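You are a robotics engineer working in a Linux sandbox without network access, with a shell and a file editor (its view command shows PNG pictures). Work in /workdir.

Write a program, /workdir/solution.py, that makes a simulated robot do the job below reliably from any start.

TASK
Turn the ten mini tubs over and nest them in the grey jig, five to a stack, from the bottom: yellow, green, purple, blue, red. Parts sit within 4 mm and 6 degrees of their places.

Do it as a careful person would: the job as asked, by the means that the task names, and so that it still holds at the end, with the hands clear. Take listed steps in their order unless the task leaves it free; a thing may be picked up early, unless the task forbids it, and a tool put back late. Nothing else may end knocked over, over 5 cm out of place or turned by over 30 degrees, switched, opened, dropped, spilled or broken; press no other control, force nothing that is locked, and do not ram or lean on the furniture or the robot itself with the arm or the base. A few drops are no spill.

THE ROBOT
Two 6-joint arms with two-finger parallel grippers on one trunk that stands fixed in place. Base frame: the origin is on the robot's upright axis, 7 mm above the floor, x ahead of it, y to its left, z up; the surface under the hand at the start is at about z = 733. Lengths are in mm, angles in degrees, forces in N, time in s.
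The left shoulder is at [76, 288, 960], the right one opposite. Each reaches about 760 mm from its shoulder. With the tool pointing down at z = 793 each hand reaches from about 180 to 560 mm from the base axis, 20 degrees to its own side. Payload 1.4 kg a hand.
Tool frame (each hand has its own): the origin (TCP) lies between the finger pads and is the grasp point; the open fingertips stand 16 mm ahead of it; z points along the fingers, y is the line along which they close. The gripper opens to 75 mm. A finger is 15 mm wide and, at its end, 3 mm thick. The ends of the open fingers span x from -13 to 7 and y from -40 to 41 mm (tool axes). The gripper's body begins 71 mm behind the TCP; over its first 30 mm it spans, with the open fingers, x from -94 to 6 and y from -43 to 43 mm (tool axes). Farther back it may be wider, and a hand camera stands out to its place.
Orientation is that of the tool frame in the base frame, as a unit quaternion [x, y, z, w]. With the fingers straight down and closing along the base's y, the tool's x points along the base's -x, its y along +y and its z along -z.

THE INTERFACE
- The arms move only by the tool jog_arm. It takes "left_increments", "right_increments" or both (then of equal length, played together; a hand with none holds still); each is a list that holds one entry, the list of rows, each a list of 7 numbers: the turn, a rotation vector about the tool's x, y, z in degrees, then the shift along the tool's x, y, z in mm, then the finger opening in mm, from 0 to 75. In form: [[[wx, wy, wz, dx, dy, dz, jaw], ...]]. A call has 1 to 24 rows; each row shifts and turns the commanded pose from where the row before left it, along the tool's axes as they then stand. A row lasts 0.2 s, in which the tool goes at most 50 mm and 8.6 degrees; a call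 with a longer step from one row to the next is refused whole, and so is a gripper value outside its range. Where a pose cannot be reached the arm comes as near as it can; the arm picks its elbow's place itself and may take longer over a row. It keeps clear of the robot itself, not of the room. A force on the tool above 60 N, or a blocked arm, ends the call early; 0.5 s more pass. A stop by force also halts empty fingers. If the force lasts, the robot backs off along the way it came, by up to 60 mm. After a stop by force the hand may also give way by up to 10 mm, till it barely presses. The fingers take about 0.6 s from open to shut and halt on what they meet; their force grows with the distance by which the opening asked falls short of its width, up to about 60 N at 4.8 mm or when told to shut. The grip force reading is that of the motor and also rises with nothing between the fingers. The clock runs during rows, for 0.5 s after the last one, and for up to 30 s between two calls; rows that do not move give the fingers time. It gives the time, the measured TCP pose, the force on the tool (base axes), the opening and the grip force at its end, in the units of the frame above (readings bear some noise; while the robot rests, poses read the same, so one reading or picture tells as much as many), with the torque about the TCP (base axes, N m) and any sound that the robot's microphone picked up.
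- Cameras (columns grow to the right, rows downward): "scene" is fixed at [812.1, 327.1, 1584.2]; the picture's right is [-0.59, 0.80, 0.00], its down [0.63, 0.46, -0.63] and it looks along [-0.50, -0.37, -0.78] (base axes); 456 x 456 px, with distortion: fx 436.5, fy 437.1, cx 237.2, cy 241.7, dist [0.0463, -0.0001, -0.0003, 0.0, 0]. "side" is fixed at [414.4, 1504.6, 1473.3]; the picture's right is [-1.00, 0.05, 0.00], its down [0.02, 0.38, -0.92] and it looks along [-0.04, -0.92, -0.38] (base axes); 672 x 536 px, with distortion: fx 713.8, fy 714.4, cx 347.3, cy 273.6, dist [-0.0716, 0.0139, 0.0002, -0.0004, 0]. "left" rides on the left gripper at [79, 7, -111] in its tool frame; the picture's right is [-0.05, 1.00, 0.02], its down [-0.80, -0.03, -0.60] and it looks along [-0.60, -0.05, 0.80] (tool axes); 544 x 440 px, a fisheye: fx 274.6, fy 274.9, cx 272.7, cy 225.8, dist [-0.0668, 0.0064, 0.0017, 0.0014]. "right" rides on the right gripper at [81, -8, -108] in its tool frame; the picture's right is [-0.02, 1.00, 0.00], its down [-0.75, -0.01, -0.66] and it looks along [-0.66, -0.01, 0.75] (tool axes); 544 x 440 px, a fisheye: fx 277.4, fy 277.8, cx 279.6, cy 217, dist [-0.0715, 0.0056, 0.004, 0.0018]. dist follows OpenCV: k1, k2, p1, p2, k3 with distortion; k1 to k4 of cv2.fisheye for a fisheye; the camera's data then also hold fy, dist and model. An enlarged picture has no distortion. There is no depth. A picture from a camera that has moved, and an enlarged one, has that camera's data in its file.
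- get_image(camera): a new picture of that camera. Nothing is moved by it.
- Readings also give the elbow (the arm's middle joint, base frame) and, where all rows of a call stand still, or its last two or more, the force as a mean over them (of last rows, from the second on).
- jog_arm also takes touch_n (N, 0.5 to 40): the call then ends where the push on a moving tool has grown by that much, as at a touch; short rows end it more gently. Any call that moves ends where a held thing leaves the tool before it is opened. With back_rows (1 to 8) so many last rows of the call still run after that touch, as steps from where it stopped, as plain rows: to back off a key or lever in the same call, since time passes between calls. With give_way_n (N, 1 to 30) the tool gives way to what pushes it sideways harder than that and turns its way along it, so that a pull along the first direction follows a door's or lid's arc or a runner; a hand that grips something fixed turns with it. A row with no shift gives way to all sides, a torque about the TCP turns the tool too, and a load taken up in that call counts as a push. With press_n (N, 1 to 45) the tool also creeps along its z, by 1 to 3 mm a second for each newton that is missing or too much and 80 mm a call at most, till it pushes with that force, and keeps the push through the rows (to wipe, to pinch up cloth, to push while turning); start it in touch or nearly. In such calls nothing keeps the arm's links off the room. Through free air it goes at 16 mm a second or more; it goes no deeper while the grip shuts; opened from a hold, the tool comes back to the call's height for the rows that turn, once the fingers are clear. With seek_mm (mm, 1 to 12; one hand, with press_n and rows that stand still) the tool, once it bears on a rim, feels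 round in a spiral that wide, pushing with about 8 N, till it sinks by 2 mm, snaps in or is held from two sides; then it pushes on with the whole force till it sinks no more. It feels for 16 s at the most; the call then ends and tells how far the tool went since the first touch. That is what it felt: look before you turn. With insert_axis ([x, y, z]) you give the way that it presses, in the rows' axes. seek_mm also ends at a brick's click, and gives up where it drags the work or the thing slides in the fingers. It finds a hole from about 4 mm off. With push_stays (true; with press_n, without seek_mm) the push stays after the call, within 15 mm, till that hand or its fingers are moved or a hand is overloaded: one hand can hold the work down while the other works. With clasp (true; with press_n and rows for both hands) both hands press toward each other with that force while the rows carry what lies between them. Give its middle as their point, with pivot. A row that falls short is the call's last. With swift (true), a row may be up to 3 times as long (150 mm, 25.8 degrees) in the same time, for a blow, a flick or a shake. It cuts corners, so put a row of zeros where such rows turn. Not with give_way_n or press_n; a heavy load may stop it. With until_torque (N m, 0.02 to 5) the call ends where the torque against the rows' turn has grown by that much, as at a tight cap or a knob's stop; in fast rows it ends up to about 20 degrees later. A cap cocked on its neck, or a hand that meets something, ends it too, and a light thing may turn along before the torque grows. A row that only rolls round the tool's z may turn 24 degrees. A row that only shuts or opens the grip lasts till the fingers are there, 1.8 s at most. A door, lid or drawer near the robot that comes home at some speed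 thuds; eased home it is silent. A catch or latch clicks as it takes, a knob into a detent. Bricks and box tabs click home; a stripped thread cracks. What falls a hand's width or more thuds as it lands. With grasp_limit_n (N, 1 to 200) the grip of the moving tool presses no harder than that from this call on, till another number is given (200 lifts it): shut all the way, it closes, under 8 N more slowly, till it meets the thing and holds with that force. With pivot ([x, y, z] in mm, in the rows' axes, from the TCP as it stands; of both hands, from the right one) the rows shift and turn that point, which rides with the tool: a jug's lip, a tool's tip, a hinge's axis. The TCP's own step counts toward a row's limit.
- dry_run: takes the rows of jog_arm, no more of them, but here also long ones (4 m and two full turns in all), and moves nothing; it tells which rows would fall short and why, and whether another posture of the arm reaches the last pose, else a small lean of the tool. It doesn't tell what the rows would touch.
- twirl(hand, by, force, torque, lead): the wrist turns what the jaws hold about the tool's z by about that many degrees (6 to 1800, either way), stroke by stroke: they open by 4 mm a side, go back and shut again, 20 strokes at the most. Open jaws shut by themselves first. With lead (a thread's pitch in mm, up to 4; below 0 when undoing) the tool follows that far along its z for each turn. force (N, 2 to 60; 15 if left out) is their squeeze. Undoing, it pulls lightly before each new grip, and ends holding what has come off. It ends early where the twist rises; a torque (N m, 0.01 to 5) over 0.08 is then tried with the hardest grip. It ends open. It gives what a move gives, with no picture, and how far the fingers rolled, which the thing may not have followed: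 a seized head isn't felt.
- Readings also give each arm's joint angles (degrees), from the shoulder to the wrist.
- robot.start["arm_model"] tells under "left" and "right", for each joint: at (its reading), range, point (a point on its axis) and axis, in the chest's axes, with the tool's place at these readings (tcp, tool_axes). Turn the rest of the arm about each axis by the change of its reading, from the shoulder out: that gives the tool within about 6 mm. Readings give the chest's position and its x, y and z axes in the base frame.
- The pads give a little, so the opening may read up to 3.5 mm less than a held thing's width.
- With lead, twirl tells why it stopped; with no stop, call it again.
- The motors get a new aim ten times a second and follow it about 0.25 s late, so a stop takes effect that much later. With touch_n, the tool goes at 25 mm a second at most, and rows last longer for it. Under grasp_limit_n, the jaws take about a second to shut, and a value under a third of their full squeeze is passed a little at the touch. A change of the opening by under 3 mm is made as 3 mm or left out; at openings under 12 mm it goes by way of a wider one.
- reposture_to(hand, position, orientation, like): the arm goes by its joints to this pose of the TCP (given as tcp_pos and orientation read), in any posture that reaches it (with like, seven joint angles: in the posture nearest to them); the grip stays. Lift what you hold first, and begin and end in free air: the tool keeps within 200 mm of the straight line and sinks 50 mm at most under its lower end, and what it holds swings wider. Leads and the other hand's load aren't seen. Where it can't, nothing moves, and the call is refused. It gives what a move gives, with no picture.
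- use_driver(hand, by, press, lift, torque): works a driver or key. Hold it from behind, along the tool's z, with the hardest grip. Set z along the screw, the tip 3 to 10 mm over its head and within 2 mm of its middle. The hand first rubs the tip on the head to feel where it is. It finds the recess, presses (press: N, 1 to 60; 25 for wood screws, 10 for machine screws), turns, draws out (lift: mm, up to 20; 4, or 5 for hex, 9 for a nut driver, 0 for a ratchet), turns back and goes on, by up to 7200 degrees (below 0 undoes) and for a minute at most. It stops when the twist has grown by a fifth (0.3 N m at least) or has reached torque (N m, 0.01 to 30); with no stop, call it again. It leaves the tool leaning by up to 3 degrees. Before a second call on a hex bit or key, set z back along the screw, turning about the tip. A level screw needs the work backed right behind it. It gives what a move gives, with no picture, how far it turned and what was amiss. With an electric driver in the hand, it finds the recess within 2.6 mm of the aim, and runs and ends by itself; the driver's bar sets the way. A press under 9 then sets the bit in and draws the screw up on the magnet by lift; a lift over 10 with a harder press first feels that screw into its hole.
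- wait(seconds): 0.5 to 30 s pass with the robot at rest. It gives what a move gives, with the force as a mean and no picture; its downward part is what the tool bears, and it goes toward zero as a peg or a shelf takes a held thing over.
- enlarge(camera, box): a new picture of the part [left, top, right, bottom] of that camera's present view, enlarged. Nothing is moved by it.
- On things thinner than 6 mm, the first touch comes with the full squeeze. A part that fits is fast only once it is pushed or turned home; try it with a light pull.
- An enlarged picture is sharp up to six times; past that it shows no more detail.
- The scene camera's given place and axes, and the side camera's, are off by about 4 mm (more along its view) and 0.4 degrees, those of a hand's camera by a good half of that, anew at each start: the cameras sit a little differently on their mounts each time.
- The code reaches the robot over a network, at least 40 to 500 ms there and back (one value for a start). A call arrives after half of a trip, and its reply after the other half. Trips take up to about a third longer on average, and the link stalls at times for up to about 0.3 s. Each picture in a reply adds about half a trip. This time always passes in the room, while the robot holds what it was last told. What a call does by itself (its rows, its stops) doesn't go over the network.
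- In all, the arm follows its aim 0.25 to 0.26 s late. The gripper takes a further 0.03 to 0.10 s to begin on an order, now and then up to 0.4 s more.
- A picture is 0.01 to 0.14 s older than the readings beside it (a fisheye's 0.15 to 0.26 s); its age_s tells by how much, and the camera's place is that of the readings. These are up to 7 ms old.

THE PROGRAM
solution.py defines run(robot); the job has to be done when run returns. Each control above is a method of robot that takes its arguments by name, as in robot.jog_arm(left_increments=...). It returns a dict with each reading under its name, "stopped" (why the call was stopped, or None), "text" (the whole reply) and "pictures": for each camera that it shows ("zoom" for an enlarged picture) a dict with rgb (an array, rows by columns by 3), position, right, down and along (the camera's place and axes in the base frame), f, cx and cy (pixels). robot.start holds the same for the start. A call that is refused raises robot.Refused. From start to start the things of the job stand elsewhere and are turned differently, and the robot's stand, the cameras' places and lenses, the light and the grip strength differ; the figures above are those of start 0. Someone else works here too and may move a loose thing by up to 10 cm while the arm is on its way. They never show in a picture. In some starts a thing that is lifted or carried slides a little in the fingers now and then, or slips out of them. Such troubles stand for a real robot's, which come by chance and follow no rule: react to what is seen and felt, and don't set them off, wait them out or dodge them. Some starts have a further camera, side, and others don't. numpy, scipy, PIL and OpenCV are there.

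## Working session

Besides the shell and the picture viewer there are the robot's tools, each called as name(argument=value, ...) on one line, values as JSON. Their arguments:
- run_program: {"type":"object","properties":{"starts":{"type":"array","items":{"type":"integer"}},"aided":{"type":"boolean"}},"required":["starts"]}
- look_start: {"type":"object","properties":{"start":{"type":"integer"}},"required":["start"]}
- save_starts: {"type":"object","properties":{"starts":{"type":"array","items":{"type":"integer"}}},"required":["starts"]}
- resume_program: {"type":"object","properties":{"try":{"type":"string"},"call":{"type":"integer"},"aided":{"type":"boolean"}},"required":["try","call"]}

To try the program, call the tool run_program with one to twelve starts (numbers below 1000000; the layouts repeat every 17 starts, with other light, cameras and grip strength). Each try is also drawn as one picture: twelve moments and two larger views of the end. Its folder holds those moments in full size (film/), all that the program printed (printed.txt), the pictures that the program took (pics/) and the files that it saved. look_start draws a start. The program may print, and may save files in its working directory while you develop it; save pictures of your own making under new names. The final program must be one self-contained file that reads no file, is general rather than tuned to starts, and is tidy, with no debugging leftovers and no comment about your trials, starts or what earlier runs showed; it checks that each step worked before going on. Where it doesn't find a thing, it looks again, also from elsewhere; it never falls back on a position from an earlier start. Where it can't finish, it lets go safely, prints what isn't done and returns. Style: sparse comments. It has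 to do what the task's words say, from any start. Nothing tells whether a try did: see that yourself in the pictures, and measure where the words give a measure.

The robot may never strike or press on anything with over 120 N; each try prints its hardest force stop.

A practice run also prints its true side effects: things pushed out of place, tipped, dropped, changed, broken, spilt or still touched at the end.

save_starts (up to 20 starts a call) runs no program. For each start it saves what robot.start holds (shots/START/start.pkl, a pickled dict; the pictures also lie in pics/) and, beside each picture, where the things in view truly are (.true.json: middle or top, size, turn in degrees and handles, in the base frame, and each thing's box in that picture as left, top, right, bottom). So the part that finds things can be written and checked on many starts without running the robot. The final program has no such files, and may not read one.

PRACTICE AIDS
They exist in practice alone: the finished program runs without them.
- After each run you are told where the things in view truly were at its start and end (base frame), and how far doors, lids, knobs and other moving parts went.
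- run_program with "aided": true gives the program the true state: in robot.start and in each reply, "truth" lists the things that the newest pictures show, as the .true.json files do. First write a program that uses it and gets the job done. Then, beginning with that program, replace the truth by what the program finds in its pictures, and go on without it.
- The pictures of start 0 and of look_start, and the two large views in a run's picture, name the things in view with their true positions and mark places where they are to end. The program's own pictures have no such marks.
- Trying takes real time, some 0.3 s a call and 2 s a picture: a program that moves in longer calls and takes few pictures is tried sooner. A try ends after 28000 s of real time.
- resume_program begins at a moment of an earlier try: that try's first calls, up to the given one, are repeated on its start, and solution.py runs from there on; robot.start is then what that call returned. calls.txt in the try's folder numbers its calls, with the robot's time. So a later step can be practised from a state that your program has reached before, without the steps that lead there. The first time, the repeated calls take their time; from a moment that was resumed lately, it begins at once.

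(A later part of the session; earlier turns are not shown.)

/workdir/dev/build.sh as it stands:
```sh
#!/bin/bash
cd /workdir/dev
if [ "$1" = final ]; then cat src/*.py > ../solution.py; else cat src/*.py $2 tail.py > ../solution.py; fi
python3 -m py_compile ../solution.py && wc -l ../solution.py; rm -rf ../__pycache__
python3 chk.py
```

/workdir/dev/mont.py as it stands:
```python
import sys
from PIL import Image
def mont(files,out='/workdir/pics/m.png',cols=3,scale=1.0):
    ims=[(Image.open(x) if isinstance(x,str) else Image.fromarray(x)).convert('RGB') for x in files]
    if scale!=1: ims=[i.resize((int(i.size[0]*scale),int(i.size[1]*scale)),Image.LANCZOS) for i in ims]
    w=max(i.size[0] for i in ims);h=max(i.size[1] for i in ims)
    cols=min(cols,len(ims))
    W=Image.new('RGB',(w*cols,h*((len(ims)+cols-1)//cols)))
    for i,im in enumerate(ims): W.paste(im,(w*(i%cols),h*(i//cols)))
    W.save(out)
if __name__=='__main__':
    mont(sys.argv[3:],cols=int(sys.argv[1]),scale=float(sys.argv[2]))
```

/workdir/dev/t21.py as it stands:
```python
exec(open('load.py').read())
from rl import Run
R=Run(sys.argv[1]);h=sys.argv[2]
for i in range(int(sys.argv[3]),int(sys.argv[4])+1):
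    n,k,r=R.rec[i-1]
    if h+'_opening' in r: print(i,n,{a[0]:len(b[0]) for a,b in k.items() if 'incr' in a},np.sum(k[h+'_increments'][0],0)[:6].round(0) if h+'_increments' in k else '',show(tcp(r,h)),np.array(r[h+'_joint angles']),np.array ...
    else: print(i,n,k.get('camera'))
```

```bash
cd /workdir/dev; cat src/50_job.py
```

```text
Plan = namedtuple("Plan", "cost arm grasp way", defaults=[None])  # with a way, the tub is shoved along it
BASE_DEPTH, RIM_DEPTH, HOVER, RETREAT = 22.0, 20.0, 72.0, 45.0
PITCHES = (-20, -10, 0, 10, 20, 27, 34, 42)
PATIENCE = 9  # setbacks in a row
FLIPS = (turn(), turn(z=180))
OPEN_HAND, SHUT_HAND = finger_shape(OPEN).points, finger_shape(20).points


def cheapest(options):
    return min(options, key=lambda option: option[0])


class Job(Bench):
    def __init__(self, robot):
        super().__init__(robot)
        self.spots, self.setbacks, self.chance = [], 0, np.random.default_rng(0)

    def park(self, arm):
        goal = shift(340, 400 * arm.side, 1000) @ turn(y=-25) @ DOWN
        if gap(arm.tool, goal)[0] > 30:
            self.follow({arm: arm.travel(goal)}, rest=0)

    def base_grasp(self, pitch, along):
        """Tool pose in a tub's frame for a grip across its base, so far from its middle."""
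        return shift(along - 5 * np.sign(pitch), 0, BASE_DEPTH - self.half[2]) @ turn(y=-pitch) @ shift(z=-TIP)

    def rim_grasp(self, wall, pitch):
        """Tool pose in a tub's frame for a pinch of one long wall."""
        tips = shift(np.interp(pitch, (-20, 10, 42), (-15, 20, 35)), wall * (self.half[1] - 6.5), self.half[2] - RIM_DEPTH)
        return tips @ turn(x=180 - wall * DRAFT) @ turn(y=-pitch) @ shift(z=-TIP)

    def strain(self, arm, tool, tub, hand=SHUT_HAND):
        """Cost of working at a tool pose, for joints near their ends and for things in the hand's way."""
        if tool[2, 2] > -0.6 or (ease := arm.ease(tool, shift(z=90) @ tool)) < 1:
            return np.inf
        probes = apply(tool, np.r_[arm.mount[:3, 3] + box(*[(-16, 16)] * 3), hand])
        shelf = min(SHELF.distance(probes + height * UP).min() for height in (0, 45, 90))
        if shelf < 6:
            return np.inf
        room = min(shelf - 6, probes[:, 2].min() - TABLE_Z + 10, self.room(probes[:8], tub), self.room(probes, tub) + 14)
        return max(0, 16 - ease) ** 2 / 8 + max(0, 18 - room) ** 2 / 10

    def crowding(self, T, tub):
        """Cost of a tub's standing at T."""
        return max(0, 20 - self.room(apply(T, self.tub_shape.points[::3]), tub)) ** 2 / 10

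    def best_pocket(self, arm, grasp, tub):
        """Cost and pocket for setting down a tub that is held like this."""
        options = []
        for pocket in self.open_pockets():
            cost = self.strain(arm, self.jig @ self.seat(pocket) @ shift(z=NEST_STEP) @ grasp, tub)
            options.append((cost + 15 * (pocket != arm.side), pocket))
        return min(options)

    def plan_pinch(self, arm, tub, wanted):
        """How to take a tub over from the other hand; the wall that is then on top suits the wrists best."""
        plans = []
        for wall, pitch in product((1, -1), PITCHES[3:]):
            grasp = self.rim_grasp(wall, pitch)
            cost = self.best_pocket(arm, grasp, tub)[0] + 0.4 * abs(pitch - wanted) + 25 * (wall != arm.side)
            plans.append(Plan(cost, arm, grasp))
        return cheapest(plans)

    def grasps(self, arm, tub):
        """The ways to grip a tub, each with the cost of getting it into the jig from there."""
        if tub.T[2, 2] < 0:
            onward = min(self.plan_pinch(self.other(arm), tub, 20).cost, 60)
            for pitch, along in product((*PITCHES, 48), (0, 15, -15, 36)):
                yield self.base_grasp(pitch, along), onward + 0.3 * abs(pitch - 15) + 0.6 * abs(along)
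        else:
            for pitch, wall in product(PITCHES, (1, -1)):
                grasp = self.rim_grasp(wall, pitch)
                yield grasp, min(self.best_pocket(arm, grasp, tub)[0], 60) + 0.3 * abs(pitch - 15)

    def plan_pick(self, tub):
        plans = []
        for arm in self.arms:
            for (grasp, cost), flip in product(self.grasps(arm, tub), FLIPS):
                tool = tub.T @ flip @ grasp
                strain = self.strain(arm, tool, tub, OPEN_HAND if tub.T[2, 2] < 0 else SHUT_HAND)
                if strain < 50 and not tub.on_side():
                    cost += strain + 8 * tool[0, 0] - arm.side * (tool[1, 3] - self.jig[1, 3]) / 15
                    plans.append(Plan(cost + self.whim(), arm, flip @ grasp))
        plan = cheapest(plans) if plans and self.setbacks % 4 < 3 else self.plan_shove(tub)
        if plan.cost == np.inf:
            raise Trouble(f"a {tub.colour} tub is out of reach")
        note("plan", plan.arm.name, plan.cost, plan.grasp, plan.way, "tub", tub.T)
        return plan

    def whim(self):
        """A chance cost, so that a plan which has failed is not just repeated."""
        return 1.5 * min(self.setbacks, 4) * self.chance.normal()

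    def plan_shove(self, tub):
        """Tip over a tub that lies on its side, or drag one by its base to where there is more room."""
        opening = tub.T[:3, 2]
        if tub.on_side():
            way = -75 * unit(opening * [1, 1, 0])
            points = apply(tub.T, self.tub_shape.points)
            top = points[points[:, 2] > points[:, 2].max() - 8].mean(0)
            way *= 1 if opening[2] > -0.2 else -1
            touches = [top - 0.3 * way - 12 * UP]
        else:
            ways = [length * rot([0, 0, angle])[:, 0] for length in (45, 80) for angle in range(0, 360, 20)]
            ends = [shift(*way) @ tub.T for way in ways]
            costs = [self.crowding(T, tub) / 4 + norm((T[:2, 3] - (430, 0)) * (0.6, 0.2)) + self.whim() for T in ends]
            way = ways[np.argmin(costs)]
            touches = [apply(tub.T, (0, 0, -self.half[2])) + reach * unit(way) for reach in (5, 20)]
        plans = []
        for arm, touch, pitch, yaw in product(self.arms, touches, (-30, *PITCHES, 50), (0, -45, 45, -90, 90)):
            out = touch - arm.points[0]
            tool = shift(*touch) @ turn(z=np.degrees(np.arctan2(out[1], out[0]))) @ turn(y=-pitch)
            tool = tool @ DOWN @ turn(z=yaw) @ shift(z=-TIP)
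            cost = self.strain(arm, tool, tub) + self.strain(arm, shift(*way) @ tool, tub)
            plans.append(Plan(cost + abs(pitch - 10) / 3 + abs(yaw) / 10 + self.whim(), arm, inv(tub.T) @ tool, way))
        return cheapest(plans)

    def approach(self, tub):
        """Bring a hand over a tub, following it if it has been moved; gives the plan and the pose seen."""
        for _ in range(4):
            plan = self.plan_pick(tub)
            arm = plan.arm
            self.park(self.other(arm))
            arm.jaw = OPEN
            self.follow({arm: arm.travel(shift(z=90) @ tub.T @ plan.grasp)})
            view = self.hand_view(arm)
            found = self.match(view, tub.colour, tub.T, ROUGH, 10)
            if found.score < SURE:
                rest = self.behind(view, self.nested(self.jig))
                with suppress(Trouble):
                    rest = self.behind(view, self.nested(self.see_jig(view, self.jig, ROUGH)))
                other = best(self.sightings(rest, tub.colour, self.stances(RESTING), around(tub.T, 140), LOOSE, 10))
                found = other if 0.9 * other.score > found.score else found
                note("searched", found.score, found.T)
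            if found.score < SEEN:
                break
            planned, tub.T, tub.edges = tub.T, alike(found.T, tub.T), found.edges
            distance, angle = gap(tub.T, planned)
            hand = OPEN_HAND if plan.way is None and tub.T[2, 2] < 0 else SHUT_HAND
            if distance < 45 and angle < 15 and self.strain(arm, tub.T @ plan.grasp, tub, hand) < np.inf:
                return plan, view
        raise Trouble(f"a {tub.colour} tub is not where it was seen")

    def shove(self, arm, tub, grasp, way):
        tool, arm.jaw = tub.T @ grasp, 14.0
        if tub.on_side():
            self.go(arm, shift(z=25) @ tool, within=4)
            self.go(arm, tool, 6)
        else:
            tool = self.lower(arm, tool, 24)
        self.go(arm, shift(*way) @ tool, 10)
        self.go(arm, shift(z=70) @ arm.tool)

    def take(self, arm, tub, grasp, edges=0.0):
        """Close in on a tub that this hand has just seen, grip it and check the grip."""
        by_rim = grasp[2, 2] < 0
        outside = shift(z=RIM_DEPTH + 12 if by_rim else -BASE_DEPTH - 12) @ grasp
        arm.jaw = 44.0 if by_rim else OPEN
        for _ in range(3):
            self.go(arm, tub.T @ outside, within=(6, 3, 6))
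            self.see(self.hand_view(arm), tub, (4, 4, 4, 2, 2, 2), edges)
            note("outside", inv(tub.T @ outside) @ arm.tool)
            if abs((inv(tub.T @ outside) @ arm.tool)[1, 3]) < (8 if by_rim else 3.5):
                break
        self.go(arm, tub.T @ grasp, 8, within=(5, 2, 3))
        self.grip(arm, 0, grasp_limit_n=RIM_FORCE if by_rim else BASE_FORCE)
        width = 2 * BASE[1] * self.scale + 9
        least, most = (3, 9.5) if by_rim else (width - 12, width + 4)
        note("gripped", arm.opening, width)
        if not least < arm.opening < most:
            raise Trouble(f"the fingers did not close properly on a {tub.colour} tub")
        if not by_rim:
            tub.squeeze = round(max(1 - arm.opening / width, 0.0), 2)
        self.see(self.hand_view(arm), tub, (4, 4, 4, 2, 2, 2))
        tub.T = alike(tub.T, arm.tool)
        tub.in_hand, arm.load = inv(arm.tool) @ tub.T, tub
        note("taken", grasp @ tub.in_hand)

    def see_load(self, arm):
        """Look where the held tub sits in the fingers now."""
        view, tub = self.hand_view(arm), arm.load
        tub.T = arm.tool @ tub.in_hand
        self.see(view, tub, (4, 3, 4, 3, 4, 2))
        if max(gap(tub.in_hand, inv(arm.tool) @ tub.T)) > 3.5: note("slid", inv(tub.in_hand) @ inv(arm.tool) @ tub.T)
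        tub.in_hand = inv(arm.tool) @ tub.T
        return view

    def meeting(self, giver, give, taker, take):
        """A tub's pose between the hands that leaves both wrists room to adjust."""

        def place(u):
            x, y, z, yaw, tilt, roll = np.array([420, 0, 1045, 0, -88, 0]) + u * [60, 50, 50, 15, 10, 20]
            side = giver.side
            return shift(x, y * side, z) @ turn(z=yaw * side) @ turn(y=roll) @ turn(x=tilt * side) @ DOWN

        def cost(u):
            T = place(u)
            giving = giver.ease(T @ give, T @ shift(z=-RETREAT) @ give)
            taking = taker.ease(T @ take, *(T @ shift(z=HOVER) @ turn(x=error) @ take for error in (-7, 7)))
            return u @ u - min(giving, taking, 20) + 5 * max(0, 4 - giving)

        u = np.zeros(6)
        for _ in range(2):
            u = minimize(cost, u, method="Nelder-Mead", options={"initial_simplex": u + np.eye(7, 6), "maxfev": 250}).x
        note("meeting", u, u @ u - cost(u))
        return place(u)

    def hand_over(self, giver):
        taker, tub = self.other(giver), giver.load
        grasp = self.plan_pinch(taker, tub, max(20, 35 - rotvec(tub.in_hand[:3, :3])[1])).grasp
        narrowed = shift(y=-grasp[1, 3] * tub.squeeze)
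        place = self.meeting(giver, inv(tub.in_hand), taker, grasp)
        self.follow({giver: giver.travel(place @ inv(tub.in_hand))})
        tub.T = giver.tool @ tub.in_hand
        away = tub.T @ shift(z=-RETREAT) @ inv(tub.in_hand)
        taker.jaw = 44.0
        self.follow({taker: taker.swing(place @ shift(z=HOVER) @ grasp)})
        self.see(self.hand_view(taker), tub, (15, 15, 15, 6, 6, 7))
        self.take(taker, tub, narrowed @ grasp)
        giver.load, tub.in_hand, tub.squeeze = None, tub.in_hand @ narrowed, 0.0
        self.grip(giver, OPEN)
        self.follow({giver: giver.line(away)}, 14, rest=0)
        self.park(giver)
        return taker

    def offset(self, arm, pocket, spread, check=False):
        """The held tub's pose relative to its seat, from one picture of both."""
        view = self.behind(self.see_load(arm), [arm.load.T])
        arm.jig = self.see_jig(view, arm.jig, spread)
        if check:
            self.check_stacks(view, arm.jig, pocket)
        note("over seat", inv(arm.jig @ self.seat(pocket)) @ arm.load.T)
        return inv(arm.jig @ self.seat(pocket)) @ arm.load.T

    def place(self, arm):
        tub = arm.load
        cost, pocket = self.best_pocket(arm, inv(tub.in_hand), tub)
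        note("pocket", arm.name, pocket, cost, inv(tub.in_hand))
        if cost > 100:
            raise Trouble(f"a {tub.colour} tub cannot be set in the jig as it is held")
        first = self.stacks[pocket] == 0
        entry = (12 if first else 2 * TUB[2] - NEST_STEP) * self.scale + 5
        if arm.jig is None:
            arm.jig = self.jig

        def over_seat(x, y, z):
            return arm.jig @ self.seat(pocket) @ shift(x, y, z) @ inv(tub.in_hand)

        self.follow({arm: arm.travel(over_seat(0, 0, entry + 40))})
        self.offset(arm, pocket, (12, 12, 10, 3, 3, 3), check=True)
        drift = np.zeros(2)
        for _ in range(3):
            for _ in range(4):
                self.go(arm, over_seat(*-drift, entry), 10, within=3)
                error = self.offset(arm, pocket, FINE)[:2, 3] + drift
                if np.abs(error).max() < (2.5 if first else 4):
                    break
            depth = self.half[2] - apply(inv(tub.in_hand), (7, 0, TIP))[2]
            self.go(arm, over_seat(*-drift, -1 if first else max(3, depth + 2 - NEST_STEP)), 8)
            if not first:
                break
            *error, height = self.offset(arm, pocket, FINE)[:3, 3]
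            if height < 5.5 or np.abs(error).max() < 1.8:
                break
            drift += 0.7 * np.array(error)
        self.release(arm)
        view = self.hand_view(arm)
        arm.jig = self.see_jig(self.behind(view, [arm.jig @ self.seat(pocket)]), arm.jig, FINE)
        self.stacks[pocket] += 1
        self.check_stacks(view, arm.jig, pocket)

    def release(self, arm):
        """Open the fingers and draw them out of or off the tub."""
        arm.load = None
        self.grip(arm, min(arm.opening + 24, OPEN))
        up = unit(UP - arm.tool[2, 1] * arm.tool[:3, 1])
        self.go(arm, shift(*65 * up) @ arm.tool)

    def put_down(self, arm):
        """Set the held tub on a free spot where one stood before."""
        tub, options = arm.load, []
        stance = turn() if tub.in_hand[2, 2] > 0 else turn(x=180)
        for spot, yaw in product(self.spots, range(0, 360, 20)):
            T = spot @ turn(z=yaw) @ stance
            crowding = self.crowding(T, tub)
            for pitch in (0, -7, 7, -15, 15) if crowding < 60 else ():
                tool = shift(z=TABLE_Z + self.half[2] + abs(pitch) - T[2, 3]) @ T @ turn(y=pitch) @ inv(tub.in_hand)
                cost = self.strain(arm, tool, tub, OPEN_HAND) + 2 * crowding + abs(pitch) + self.whim()
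                options.append((cost + norm(T[:2, 3] - (420, 0)) / 10, tool))
        cost, tool = cheapest(options + [(np.inf, None)])
        if cost == np.inf:
            raise Trouble(f"there is no place to put a {tub.colour} tub down")
        note("put down", cost, tool @ tub.in_hand)
        self.park(self.other(arm))
        self.follow({arm: arm.travel(shift(z=70) @ tool)}, rest=0)
        self.lower(arm, tool, 40)
        self.anchor()
        self.loose.append(Tub(tub.colour, arm.tool @ tub.in_hand))
        self.release(arm)

    def let_go(self, arm):
        if arm.load:
            self.grip(arm, 0)
        if arm.load and arm.opening > 2:
            self.put_down(arm)
        else:
            arm.load = None
            self.grip(arm, min(arm.opening + 30, OPEN))
            if abs(arm.tool[1, 3]) < 150 or arm.tool[2, 3] < TABLE_Z + 150:
                self.go(arm, arm.tool @ shift(z=-40))

    def free_hands(self):
        """Draw empty hands back and put down what the others hold."""
        for arm in sorted(self.arms, key=lambda arm: (arm.load is not None, arm.opening)):
            for _ in range(3):
                with suppress(Trouble):
                    self.let_go(arm)
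                if not arm.load:
                    break

    def deliver(self, tub):
        try:
            (_, arm, grasp, way), view = self.approach(tub)
        finally:
            self.loose.remove(tub)
        if tub.T[2, 2] > 0.95 and gap(tub.T, self.jig)[0] < 150:
            jig = self.see_jig(self.behind(view, [tub.T]), self.jig, ROUGH)
            for pocket in self.open_pockets():
                if seated(tub.T, jig @ self.seat(pocket)):
                    note("RESULT", self.stacks[pocket], inv(jig @ self.seat(pocket)) @ alike(tub.T, jig @ self.seat(pocket)))
                    self.stacks[pocket] += 1
                    return
        if way is not None:
            self.shove(arm, tub, grasp, way)
            raise Trouble(f"a {tub.colour} tub could not be gripped where it lay")
        self.take(arm, tub, grasp, 0.8 * tub.edges)
        self.follow({arm: arm.line(shift(z=60) @ arm.tool)}, 20, rest=0)
        if tub.T[2, 2] < 0:
            arm = self.hand_over(arm)
        self.place(arm)

    def work(self):
        self.survey()
        self.spots = [tub.T for tub in self.loose]
        while min(self.stacks.values()) < len(ORDER):
            colour = ORDER[min(self.stacks.values())]
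            note("=====", colour)
            try:
                if self.missing(colour):
                    self.find(colour)
                tubs = [tub for tub in self.loose if tub.colour == colour]
                self.deliver(min(tubs, key=lambda tub: gap(tub.T, self.jig)[0]))
                self.setbacks = 0
            except Trouble as trouble:
                note("TROUBLE", trouble)
                self.setbacks += 1
                if self.setbacks > PATIENCE:
                    raise
                self.free_hands()


def run(robot):
    job = Job(robot)
    try:
        job.work()
    except Trouble as trouble:
        print(f"Not done: {10 - sum(job.stacks.values())} of the ten tubs are not nested ({trouble}).")
        job.free_hands()
    for arm in job.arms:
        with suppress(Trouble):
            job.park(arm)
```

```bash
cd /workdir/dev; cat tail.py; cat vw.py; cat ed.py; cat sm.sh dr.sh lg.sh; cat dp.py; cat ov.py; ls /workdir; ls /workdir/tries 2>/dev/null | tail -30
```

```text
# ---- development only ----
import pickle as _pk, os as _os, sys as _sys, traceback as _tb
_log = open("log.txt", "w"); _rec = []; _state = {"t": 0}
def _fmt(x):
    if isinstance(x, np.ndarray) and x.shape == (4, 4): return f"{np.round(x[:3,3],1).tolist()}{np.round(rotvec(x[:3,:3]),1).tolist()}".replace(",", "")
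    if isinstance(x, np.ndarray): return str(np.round(x, 1).tolist()).replace(",", "")
    if isinstance(x, (float, np.floating)): return f"{x:.3g}" if abs(x) < 1 else f"{x:.4g}"
    return str(x)
def note(*a):
    print(f"{len(_rec):3d} t{_state['t']:.0f}", *map(_fmt, a), file=_log, flush=True)
class _Spy:
    def __init__(s, robot): s._r = robot; s.start = robot.start; s.Refused = robot.Refused
    def __getattr__(s, name):
        def call(**k):
            try: r = getattr(s._r, name)(**k)
            except s.Refused as e: note("!! refused", name, str(e)[:200]); raise
            _rec.append((name, k, r)); _state["t"] = r.get("t", _state["t"])
            x = [l for l in r["text"].split("\n") if not l.startswith(("left_", "right_", "chest", "t:", "taken", "every row")) and "joints allow" not in l and "of its own" not in l]
            if x or r["stopped"]: note("!!", name, str(x)[:200])
            return r
        return call
_fit = fit; _fits = []
def fit(view, shape, start, spread, hue, guesses=4, **k):  
    F = _fit(view, shape, start, spread, hue, guesses, **k)
    if guesses > 2:
        fr = _sys._getframe(1)
        while fr.f_code.co_name in ('match','see','<listcomp>','<genexpr>','see_jig'): fr = fr.f_back
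        kind = "tub" if len(shape.solids) == 2 else "jig"
        note("     fit", fr.f_code.co_name, kind, F.score, F.edges, F.cover, inv(start) @ F.T)
        def px(T):
            eye = view.T[:3, 3]; seen = shape.edges_from(apply(inv(T), eye)); P = apply(T, shape.points[seen]); keep = np.ones(len(P), bool)
            for o, pl, m in view.blockers: keep &= ~o.crossed(apply(inv(pl), eye), apply(inv(pl), P), margin=m)
            return view.project(P[keep]).astype(np.float32)
        _fits.append(dict(call=getattr(view, "_call", 0), who=fr.f_code.co_name, kind=kind, start=start, spread=spread, hue=hue, T=F.T, score=F[1:], px=px(F.T), px0=px(start)))
    return F
_vinit = View.__init__
def _vi(s, *a, **k): _vinit(s, *a, **k); s._call = len(_rec)
View.__init__ = _vi
_run = run
def run(robot):
    try: _run(_Spy(robot))
    except Exception: print(_tb.format_exc()[-900:]); note(_tb.format_exc())
    finally:
        for _, _, r in _rec:
            for p in r["pictures"].values(): p.pop("rgb", None)
        _pk.dump(dict(start=robot.start, rec=_rec, fits=_fits), open("rec.pkl", "wb"))
exec(open('load.py').read())
from rl import Run
import re
def note(*a):pass
class Case:
    def __init__(s,name):
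        s.R=R=Run(name);s.L=open(R.d+'/log.txt').read()
        class Rb: start=R.start
        s.j=Job(Rb);s.j.set_scale(float(re.search(r'scale ([\d.]+)',s.L)[1]))
    def view(s,c):
        R=s.R;cam=R.cam(c);v=View(cam,{'pictures':{cam:R.pic(c)}})
        if cam!='scene':
            s.arm=arm=s.j.arms[cam=='right'];s.tool=v.T@inv(arm.mount);s.opening=R.reading(c)[cam+'_opening']
            v.blockers=[(finger_shape(s.opening),s.tool,2.),(SHELF,np.eye(4),0.)]
        return v
    def fits(s,c,kind='tub'): return [f for f in s.R.fits if f['call']==c and f['kind']==kind]
    def colour(s,c): return [m[1] for m in re.findall(r'(\d+) t\d+ ===== (\w+)',s.L) if int(m[0])<c][-1]
def edit(p,*pairs):
    s=open(p).read()
    for a,b in pairs:
        assert s.count(a)==1,(p,a,s.count(a))
        s=s.replace(a,b)
    open(p,'w').write(s)
def between(p,a,b,new):
    s=open(p).read();i=s.index(a);j=s.index(b,i) if b else len(s);open(p,'w').write(s[:i]+new+s[j:])
#!/bin/bash
# summary of runs: ./sm.sh 014
for d in /workdir/runs/$1*; do echo "## $d"; grep -E "${2:-scale|!!|TROUBLE|Error|searched|slid}" $d/log.txt | cut -c1-170; grep RESULT $d/log.txt | awk '{printf "%s ", $4}'; tail -1 $d/log.txt | cut -c1-60; done
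#!/bin/bash
for d in /workdir/runs/$1*; do echo; echo "## ${d##*/}"; grep -E "DROP|TROUBLE|RESULT|Error|!! ref" $d/log.txt | grep -v "on purpose" | sed -E 's/ +/ /g; s/ t[0-9]+//; s/RESULT ([0-9]).*/R\1/; s/TROUBLE (a [a-z]+ tub )?//; s/could not be gripped where it lay/shoved/; s/is not where it was /not /; s/does not sit in its seat/unseated/; s/the fingers did not close.*/misgrip/; s/\]\[.*/]/; s/\.[0-9]//g' | awk '{if ($0 ~ /DROP/) printf "\n"; printf "%s;", $0}'; done
#!/bin/bash
awk -v a=$2 -v b=$3 '$1>=a && $1<=b' /workdir/runs/$1/log.txt | cut -c1-150 | sed 's/  */ /g'
# pictures of the first lookout after given calls: dp.py run call [run call ...]
import sys,numpy as np,cv2
from mont import mont
from rl import Run
ims=[]
for a in sys.argv[1:]:
    if 'start' in a: R=Run(a);name=a;continue
    cs=[c for c in R.file if c>int(a)];c0=next(c for c in cs if R.cam(c)=='scene' and c+1 in R.file and c+2 in R.file)
    for c in (c0,c0+1,c0+2):
        im=R.rgb(c);fs=[f for f in R.fits if f['call'] in ((c,) if c>c0 else (0,3)) and f['kind']=='jig']
        x,y=max(fs,key=lambda f:f['score'][0])['px'].mean(0).astype(int) if fs else (270,150)
        r=70 if c==c0 else 100
        im=np.pad(im,((r,r),(r,r),(0,0)))[y:y+2*r,x:x+2*r]
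        im=cv2.resize((255*(im/255)**0.75).astype(np.uint8),(280,280),interpolation=cv2.INTER_CUBIC)
        cv2.putText(im,f'{name[9:]}:{c}',(5,20),0,0.6,(255,255,255),2);ims.append(im)
mont(ims,cols=6)
import sys,numpy as np,cv2
from mont import mont
from rl import Run
k=1;ims=[]
for a in sys.argv[1:]:
    if 'start' in a: R=Run(a);name=a;continue
    if a.startswith('x'): k=float(a[1:]);continue
    c=int(a);im=R.rgb(c)
    if im.shape[0]==440: im=im[:330]
    im=cv2.resize((255*(im/255)**0.75).astype(np.uint8),None,fx=k,fy=k,interpolation=cv2.INTER_CUBIC)
    for kind in ('tub','jig'):
        fs=[f for f in R.fits if f['call']==c and f['kind']==kind]
        if fs:
            f=max(fs,key=lambda f:f['score'][0])
            for x,y in np.round((f['px']+.5)*k-.5).astype(int):
                if 0<=x<im.shape[1] and 0<=y<im.shape[0]: im[y:y+1+(k>1.2),x:x+1+(k>1.2)]=(255,255,255) if kind=='tub' else (0,255,255)
    cv2.putText(im,f'{name[9:]}:{c}',(5,20),0,0.6,(255,255,0),2);ims.append(im)
mont(ims,cols=min(len(ims),max(1,int(1700/ims[0].shape[1]))))
dev
pics
runs
shots
solution.py
start0
```

```bash
cd /workdir/dev; ./build.sh; ./dr.sh 021; python3 dp.py 021_start34 496 021_start36 123 021_start37 123 021_start38 148 021_start48 190 35 021_start40 37 021_start42 66; cat rl.py load.py
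```

```text
1288 ../solution.py
unused []

## 021_start34
 38 R0;
 47 DROP yellow base [550 -124 963]; 68 unseated; 85 R0; 90 not expected;109 unseated;126 R0;137 unseated;154 R0;165 unseated;182 R0;194 unseated;211 R0;222 unseated;239 R0;250 unseated;267 R0;278 unseated;295 R0;306 unseated;323 R0;342 R0;352 shoved;
370 DROP green base [276 -144 929];415 R1;
437 DROP green rim [451 -11 974];465 R1;
488 DROP purple rim [451 -47 946];542 the jig not expected;587 shoved;616 the jig not expected;643 misgrip;
## 021_start36

 28 DROP yellow rim [551 -173 897]; 62 R0; 93 R0;
115 DROP green rim [595 -74 974];144 not seen;176 not seen;209 shoved;257 unseated;
## 021_start37

 27 DROP yellow rim [558 -50 840]; 60 R0; 91 R0;
115 DROP green rim [548 91 882];161 a pose is out of the right hand's reach;206 unseated;231 not seen;250 unseated;
## 021_start38

 15 DROP yellow base [515 20 984]; 46 R0;
 57 DROP yellow base [459 -312 937]; 98 R0;110 shoved;
140 DROP green rim [431 2 1020];170 not seen;186 not seen;202 not seen;
## 021_start40

 29 DROP yellow rim [460 35 919]; 52 shoved; 74 shoved; 93 shoved;113 shoved;
## 021_start42
 37 R0;
 58 DROP yellow rim [465 38 932]; 76 shoved; 91 shoved;108 shoved;127 unseated;
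## 021_start45

 15 DROP yellow base [572 17 972]; 45 R0; 59 stopped in row 6 (right hand): the held thing left the tool; the commanded pose is now the measured one;101 R0;133 R1;162 R1;
171 DROP purple base [519 -17 1021];204 R2;
225 DROP purple rim [431 2 1040];243 shoved;258 shoved;273 shoved;297 something holds the right hand back;
## 021_start48

 27 DROP yellow rim [447 -137 865]; 45 shoved; 76 R0;
 97 DROP yellow rim [440 -22 1049];128 R0;161 R1;
182 DROP green rim [476 -45 927];206 not seen;231 shoved;263 shoved;283 not seen;import pickle,glob,numpy as np
from PIL import Image
class Run:
    def __init__(s,name):
        s.d=sorted(glob.glob(f'/workdir/runs/{name}'))[-1];R=pickle.load(open(s.d+'/rec.pkl','rb'));s.start,s.rec,s.fits=R['start'],R['rec'],R['fits']
        fs=sorted((f for f in glob.glob(s.d+'/pics/*.png') if '/000_' not in f),key=lambda f:int(f.split('/')[-1].split('_')[0]))
        calls=[i+1 for i,(n,k,r) in enumerate(s.rec) if r['pictures']]
        if len(fs)!=len(calls): print('pics',len(fs),'calls',len(calls))
        s.file=dict(zip(calls,fs))
    def rgb(s,c): return np.array(Image.open(s.file[c]).convert('RGB')) if c else np.array(s.start['pictures']['scene']['rgb'])
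    def cam(s,c): return list(s.rec[c-1][2]['pictures'])[0]
    def pic(s,c): return dict(list(s.rec[c-1][2]['pictures'].values())[0],rgb=s.rgb(c))
    def reading(s,c):
        while 'left_opening' not in s.rec[c-1][2]: c-=1
        return s.rec[c-1][2]
import glob
for f in sorted(glob.glob('/workdir/dev/src/*.py')): exec(compile(open(f).read(),f,'exec'))
exec(open('/workdir/dev/dv.py').read())
```

View /workdir/pics/m.png

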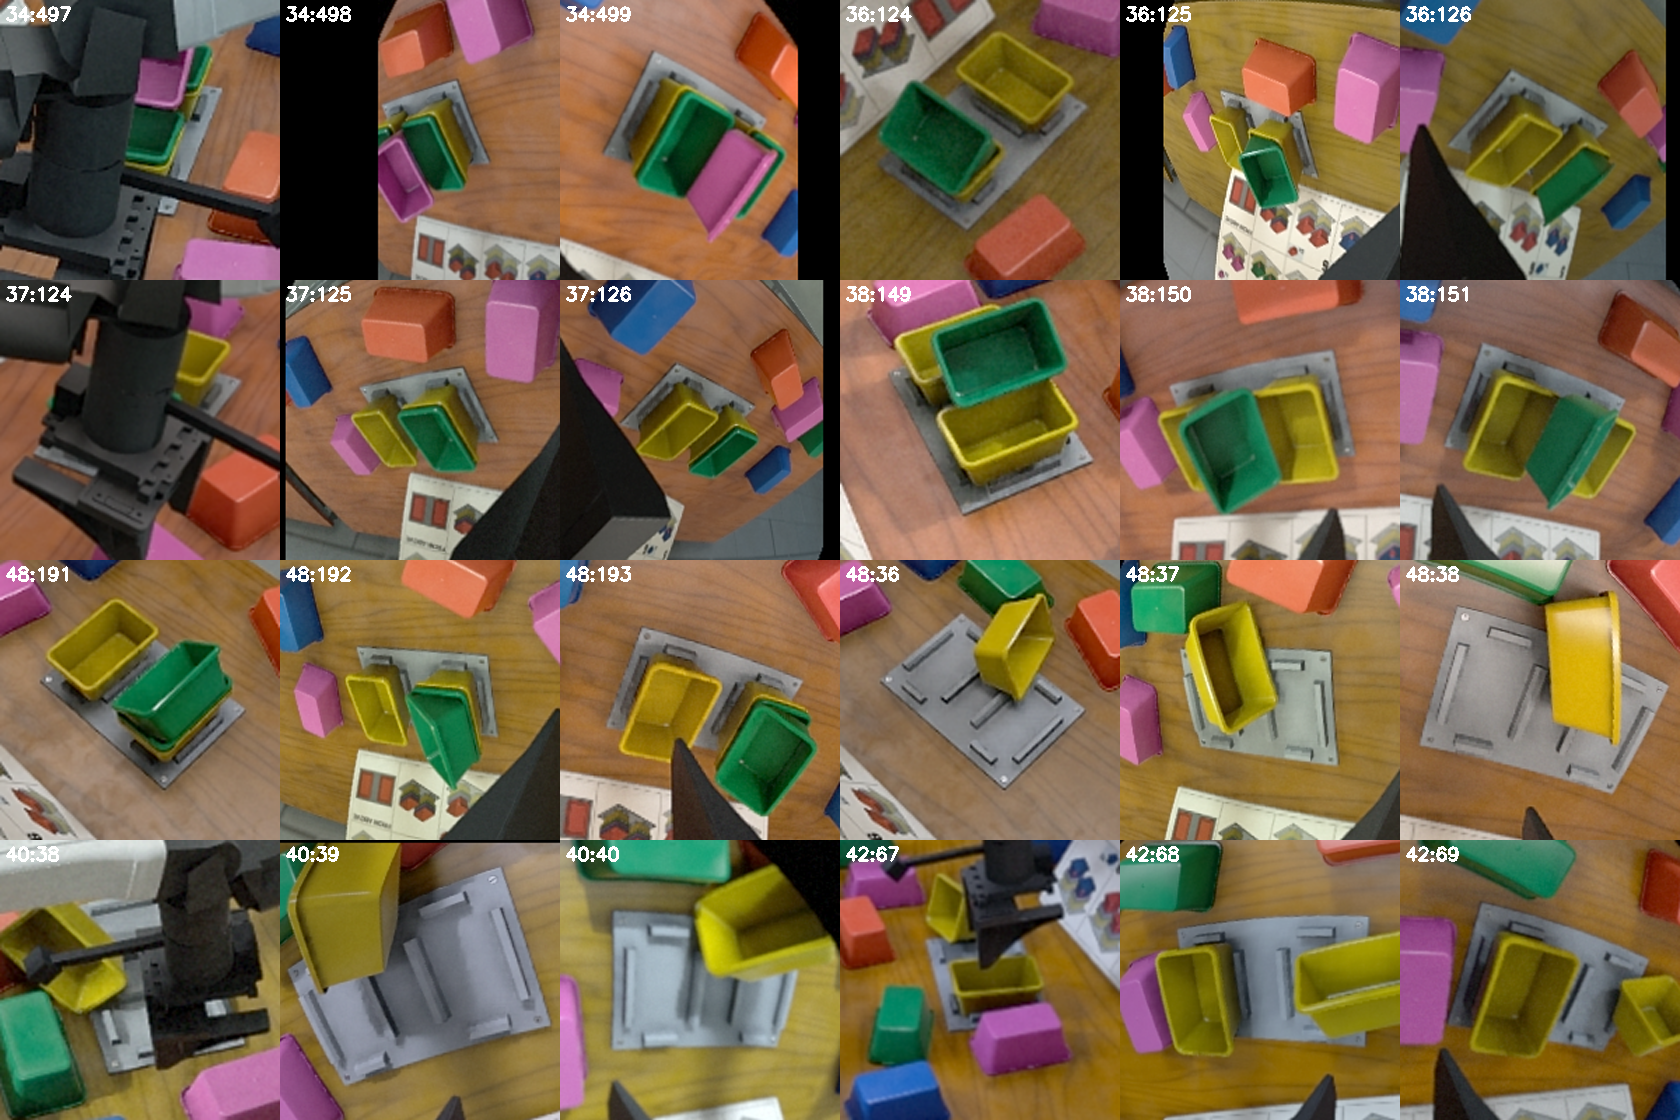

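```bash
cd /workdir/dev; ./lg.sh 021_start45 225 300 | grep -v " fit " ; python3 ov.py 021_start45 238 253 268 284 289 292
```

```text
225 t467 DROP purple rim [431.1 2.7 1040.7][2.4 -122.7 127.0]
226 t468 !! jog_arm ['heard: thud']
228 t470 TROUBLE dropped on purpose
231 t474 ===== purple
236 t481 skew left [10.4 -14.5 -6.4][0.2 -1.6 -0.1]
236 t481 skew right [4.3 -4.6 -8.4][3.0 0.1 -3.5]
236 t481 purple 0.688 [292.5 -98.3 771.6][72.9 3.0 3.2] TAKEN
236 t481 purple 0.25 [352.4 -142.7 770.4][29.8 -99.6 -116.2] rejected
236 t481 plan right -0.695 [-3.6 36.3 49.9][45.8 -133.7 94.0] [-5.5 74.8 -0.0] tub [292.5 -98.3 771.6][72.9 3.0 3.2]
243 t502 TROUBLE a purple tub could not be gripped where it lay
246 t507 ===== purple
251 t513 skew left [9.1 -13.3 -9.4][-1.0 -1.6 0.0]
251 t513 skew right [17.6 3.0 -17.4][4.0 1.0 -2.7]
251 t513 purple 0.662 [287.6 -26.5 774.4][72.0 7.7 7.7] TAKEN
251 t513 plan right -4.402 [-6.5 36.2 50.2][2.7 140.5 -90.8] [-13.7 73.7 -0.0] tub [287.6 -26.5 774.4][72.0 7.7 7.7]
258 t536 TROUBLE a purple tub could not be gripped where it lay
261 t541 ===== purple
266 t548 skew left [7.7 -7.0 -7.1][1.1 -1.0 0.1]
266 t548 skew right [-0.4 3.4 -4.7][3.4 0.3 -3.9]
266 t548 purple 0.786 [283.1 41.3 783.5][66.8 -2.0 1.3] TAKEN
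266 t548 plan left -8.722 [4.3 35.5 46.3][50.4 110.5 -81.4] [1.2 75.0 -0.0] tub [283.1 41.3 783.5][66.8 -2.0 1.3]
273 t570 TROUBLE a purple tub could not be gripped where it lay
276 t574 ===== purple
281 t580 skew left [10.7 -10.1 -6.0][0.7 -1.6 0.2]
281 t580 skew right [4.3 -3.9 -8.6][3.3 0.4 -3.7]
281 t580 purple 0.751 [282.8 88.0 763.6][-0.8 -9.7 178.0] TAKEN
281 t580 plan right 40.46 [8.3 40.2 23.7][167.0 0.0 0.0] None tub [282.8 88.0 763.6][-0.8 -9.7 178.0]
286 t594 outside [1.7 6.3 1.6][0.4 -0.7 -0.2]
288 t600 gripped 6.1 66.54
289 t600 taken [-1.2 1.4 2.4][0.5 0.5 -0.6]
290 t602 pocket right -1 0.114 [9.0 39.1 21.0][166.5 0.7 0.8]
292 t606 top 1 [0.4 3.9 0.7][-2.0 -0.7 -0.3]
292 t606 top 2 [-0.0 1.0 0.3][-2.3 -0.4 2.0]
292 t606 over seat [17.3 5.4 108.8][3.6 1.8 -1.3]
296 t613 over seat [-3.2 -28.5 74.1][9.2 -0.8 0.2]
297 t617 TROUBLE something holds the right hand back
299 t619 put down 11.28 [287.0 -106.6 763.1][-0.4 -0.8 -113.2]Traceback (most recent call last):
  File "/workdir/dev/ov.py", line 8, in <module>
    c=int(a);im=R.rgb(c)
                ~~~~~^^^
  File "/workdir/dev/rl.py", line 10, in rgb
    def rgb(s,c): return np.array(Image.open(s.file[c]).convert('RGB')) if c else np.array(s.start['pictures']['scene']['rgb'])
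                                             ~~~~~~^^^
KeyError: 238
```

```bash
cd /workdir/dev; ./lg.sh 021_start45 281 300 ; python3 t21.py 021_start45 right 289 299; python3 ov.py 021_start45 239 254 269 289 292 296
```

```text
281 t580 fit align jig 0.514 0.671 0.716 [0.8 2.5 -1.4][0.3 0.6 0.5]
281 t580 fit align jig 0.515 0.67 0.716 [0.0 0.1 0.1][0.0 -0.1 0.0]
281 t580 skew left [10.7 -10.1 -6.0][0.7 -1.6 0.2]
281 t580 fit align jig 0.576 0.758 0.625 [7.2 -3.6 1.6][-0.2 0.2 0.1]
281 t580 fit align jig 0.58 0.759 0.637 [0.2 -0.0 -0.0][-0.0 -0.1 -0.0]
281 t580 skew right [4.3 -3.9 -8.6][3.3 0.4 -3.7]
281 t580 purple 0.751 [282.8 88.0 763.6][-0.8 -9.7 178.0] TAKEN
281 t580 plan right 40.46 [8.3 40.2 23.7][167.0 0.0 0.0] None tub [282.8 88.0 763.6][-0.8 -9.7 178.0]
284 t591 fit approach tub 0.6 0.705 0.913 [-6.7 -10.6 14.5][-4.4 -0.3 -1.8]
286 t594 fit take tub 0.638 0.732 0.836 [-2.1 4.5 0.1][-0.7 -0.3 0.0]
286 t594 outside [1.7 6.3 1.6][0.4 -0.7 -0.2]
288 t600 gripped 6.1 66.54
289 t600 fit take tub 0.654 0.747 0.607 [-0.3 2.7 1.7][0.5 0.2 -0.6]
289 t600 taken [-1.2 1.4 2.4][0.5 0.5 -0.6]
290 t602 pocket right -1 0.114 [9.0 39.1 21.0][166.5 0.7 0.8]
292 t606 fit see_load tub 0.602 0.782 0.608 [0.4 0.3 -0.1][0.2 0.1 -0.1]
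292 t606 fit offset jig 0.672 0.808 0.254 [11.9 10.0 -13.6][-1.1 -0.1 0.1]
292 t606 fit offset jig 0.486 0.625 0.498 [0.2 0.8 -4.1][4.1 2.1 0.4]
292 t606 fit check_stacks tub 0.442 0.654 0.431 [0.4 3.9 0.7][-2.0 -0.7 -0.3]
292 t606 top 1 [0.4 3.9 0.7][-2.0 -0.7 -0.3]
292 t606 fit check_stacks tub 0.664 0.764 0.393 [-0.0 1.0 0.3][-2.3 -0.4 2.0]
292 t606 top 2 [-0.0 1.0 0.3][-2.3 -0.4 2.0]
292 t606 over seat [17.3 5.4 108.8][3.6 1.8 -1.3]
296 t613 fit see_load tub 0.607 0.822 0.625 [0.3 0.2 2.7][-1.1 0.5 -0.0]
296 t613 fit offset jig 0.385 0.555 0.583 [-3.2 -3.5 -5.8][5.6 -1.0 -0.5]
296 t613 fit offset jig 0.448 0.63 0.481 [-0.1 -0.7 -2.6][5.5 0.2 0.1]
296 t613 fit offset jig 0.436 0.621 0.608 [-3.6 -12.5 1.4][3.7 -1.8 -0.5]
296 t613 fit offset jig 0.454 0.623 0.493 [-0.1 0.4 -0.6][0.3 0.1 -0.0]
296 t613 over seat [-3.2 -28.5 74.1][9.2 -0.8 0.2]
297 t617 TROUBLE something holds the right hand back
299 t619 put down 11.28 [287.0 -106.6 763.1][-0.4 -0.8 -113.2]
289 get_image right
290 jog_arm {'r': 6} [ -2.  -2.  -1.  -6.  44. -76.] [281.1  47.5 851.7] [  5.4 175.9  37.6] [ 46.5  26.6   0.  106.2  28.7  74.2  52.5] [-1.  1. -3.] 6.1
291 jog_arm {'r': 18} [   7.   -4.    9. -190. -159.  -85.] [ 450.1 -162.1  901.9] [ 19.7 173.   27.3] [10.7 33.1  0.  81.4 56.5 74.2 25. ] [ 1. -0.  2.] 6.1
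292 get_image right
293 jog_arm {'r': 12} [ -4.   0.  -1. -27.  -5.  55.] [ 469.5 -151.3  847.9] [ 17.1 173.4  34.1] [10.1 42.   0.  80.6 48.7 69.4 22.9] [-6. -1.  2.] 6.1
294 jog_arm {'r': 4} [ 2. -1.  2. -4. -9.  6.] [ 470.2 -152.4  847. ] [ 17.6 173.6  34.2] [ 9.9 42.3  0.  80.2 49.1 69.3 23. ] [-7. -1.  4.] 6.1
295 jog_arm {'r': 4} [  1.   2.   1.   9. -10.  10.] [ 470.  -153.6  845.6] [ 18.  173.7  34.3] [ 9.7 42.5  0.  80.3 48.9 69.2 23. ] [-4. -1.  8.] 6.1
296 get_image right
297 jog_arm {'r': 10} [-12.   0.  -1.  15. -33.  19.] [ 462.2 -172.8  829.2] [ 18.5 168.1  54. ] [ 3.1 41.4  0.  91.1 37.9 55.6 18.7] [-3. -6. 15.] 6.3
298 jog_arm {'l': 3}  [ 462.1 -172.9  829.1] [ 18.5 167.9  54.1] [ 3.1 41.4  0.  91.1 37.9 55.6 18.6] [-4. -7. 15.] 6.3
299 jog_arm {'r': 3} [0. 0. 0. 0. 0. 0.] [ 462.1 -172.9  829.1] [ 18.5 167.9  54.1] [ 3.1 41.4  0.  91.1 37.9 55.6 18.6] [-4. -7. 15.] 6.3
```

View /workdir/pics/m.png

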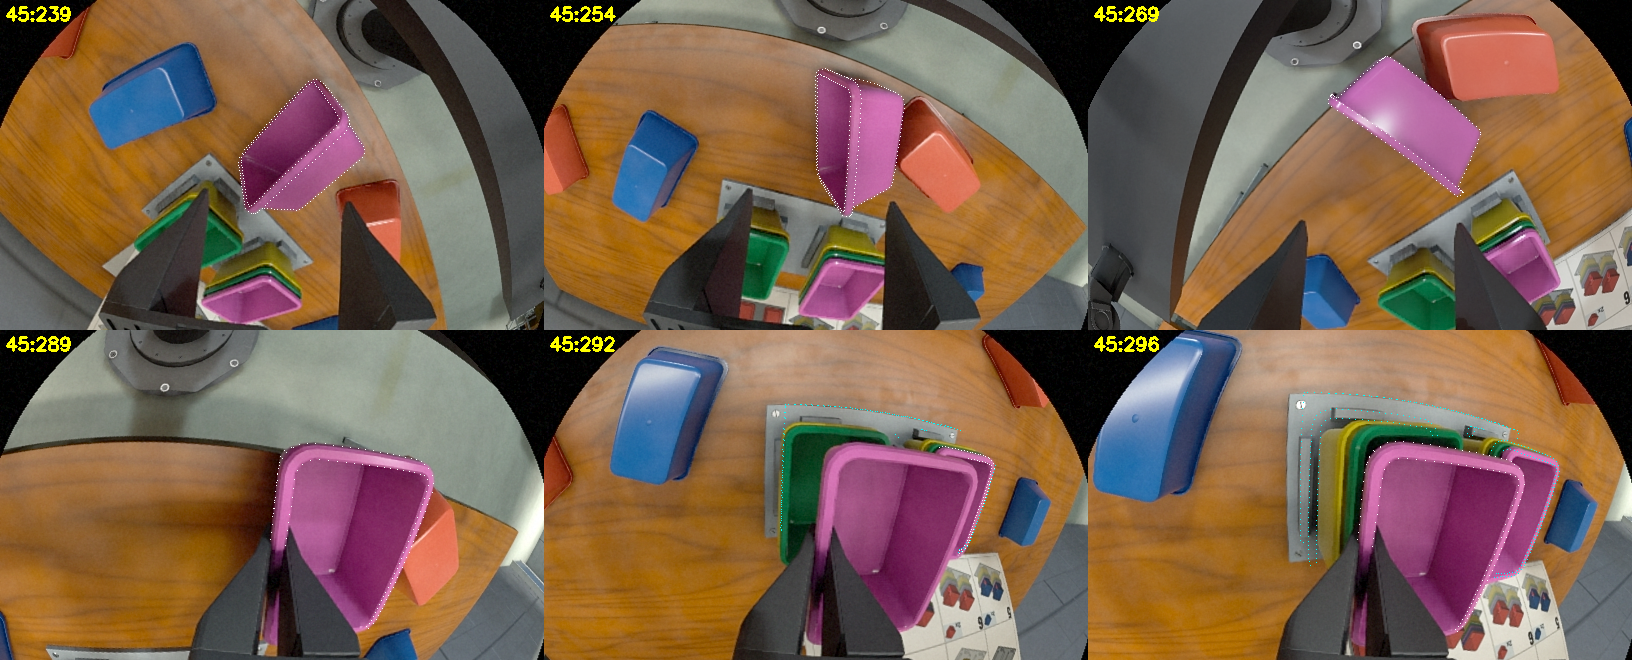

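```bash
cd /workdir/dev; grep -l see_jig t*.py st*.py; for f in $(grep -l see_jig t2[5-9].py t3*.py st*.py); do echo "--- $f"; cat $f; done; ls ../runs | sed 's/_start.*//' | uniq -c; cat dv.py mont.py
```

```text
t19.py
tail.py
      1 002
      1 003
      1 004
      1 005
      1 006
      3 007
      1 008
      1 009
      1 010
      3 011
      1 012
      1 013
      6 014
      6 015
      6 016
      4 017
      4 018
      8 019
      9 020
      8 021
import pickle,json,time,glob,sys
from collections import namedtuple
from mont import mont
def draw(view,shape,T,im=None,col=(0,255,255),k=1):
    if im is None: im=cv2.resize(view.rgb,None,fx=k,fy=k,interpolation=cv2.INTER_CUBIC)
    eye=view.T[:3,3]
    seen=shape.edges_from(apply(inv(T),eye))
    P=apply(T,shape.points[seen])
    keep=np.ones(len(P),bool)
    for o,pl,m in view.blockers: keep&=~o.crossed(apply(inv(pl),eye),apply(inv(pl),P),margin=m)
    for p in view.project(P[keep]):
        x,y=np.round((p+0.5)*k-0.5).astype(int)
        if 0<=x<im.shape[1]-1 and 0<=y<im.shape[0]-1: im[y:y+1+(k>1),x:x+1+(k>1)]=col
    return im
def tcp(r,h): return pose(Rotation.from_quat(r[h+'_orientation']).as_matrix(),r[h+'_tcp_pos'])
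def show(T): return f'{T[:3,3].round(1)} {rotvec(T[:3,:3]).round(1)}'
np.set_printoptions(precision=2,suppress=True,linewidth=200)
import sys
from PIL import Image
def mont(files,out='/workdir/pics/m.png',cols=3,scale=1.0):
    ims=[(Image.open(x) if isinstance(x,str) else Image.fromarray(x)).convert('RGB') for x in files]
    if scale!=1: ims=[i.resize((int(i.size[0]*scale),int(i.size[1]*scale)),Image.LANCZOS) for i in ims]
    w=max(i.size[0] for i in ims);h=max(i.size[1] for i in ims)
    cols=min(cols,len(ims))
    W=Image.new('RGB',(w*cols,h*((len(ims)+cols-1)//cols)))
    for i,im in enumerate(ims): W.paste(im,(w*(i%cols),h*(i//cols)))
    W.save(out)
if __name__=='__main__':
    mont(sys.argv[3:],cols=int(sys.argv[1]),scale=float(sys.argv[2]))
```

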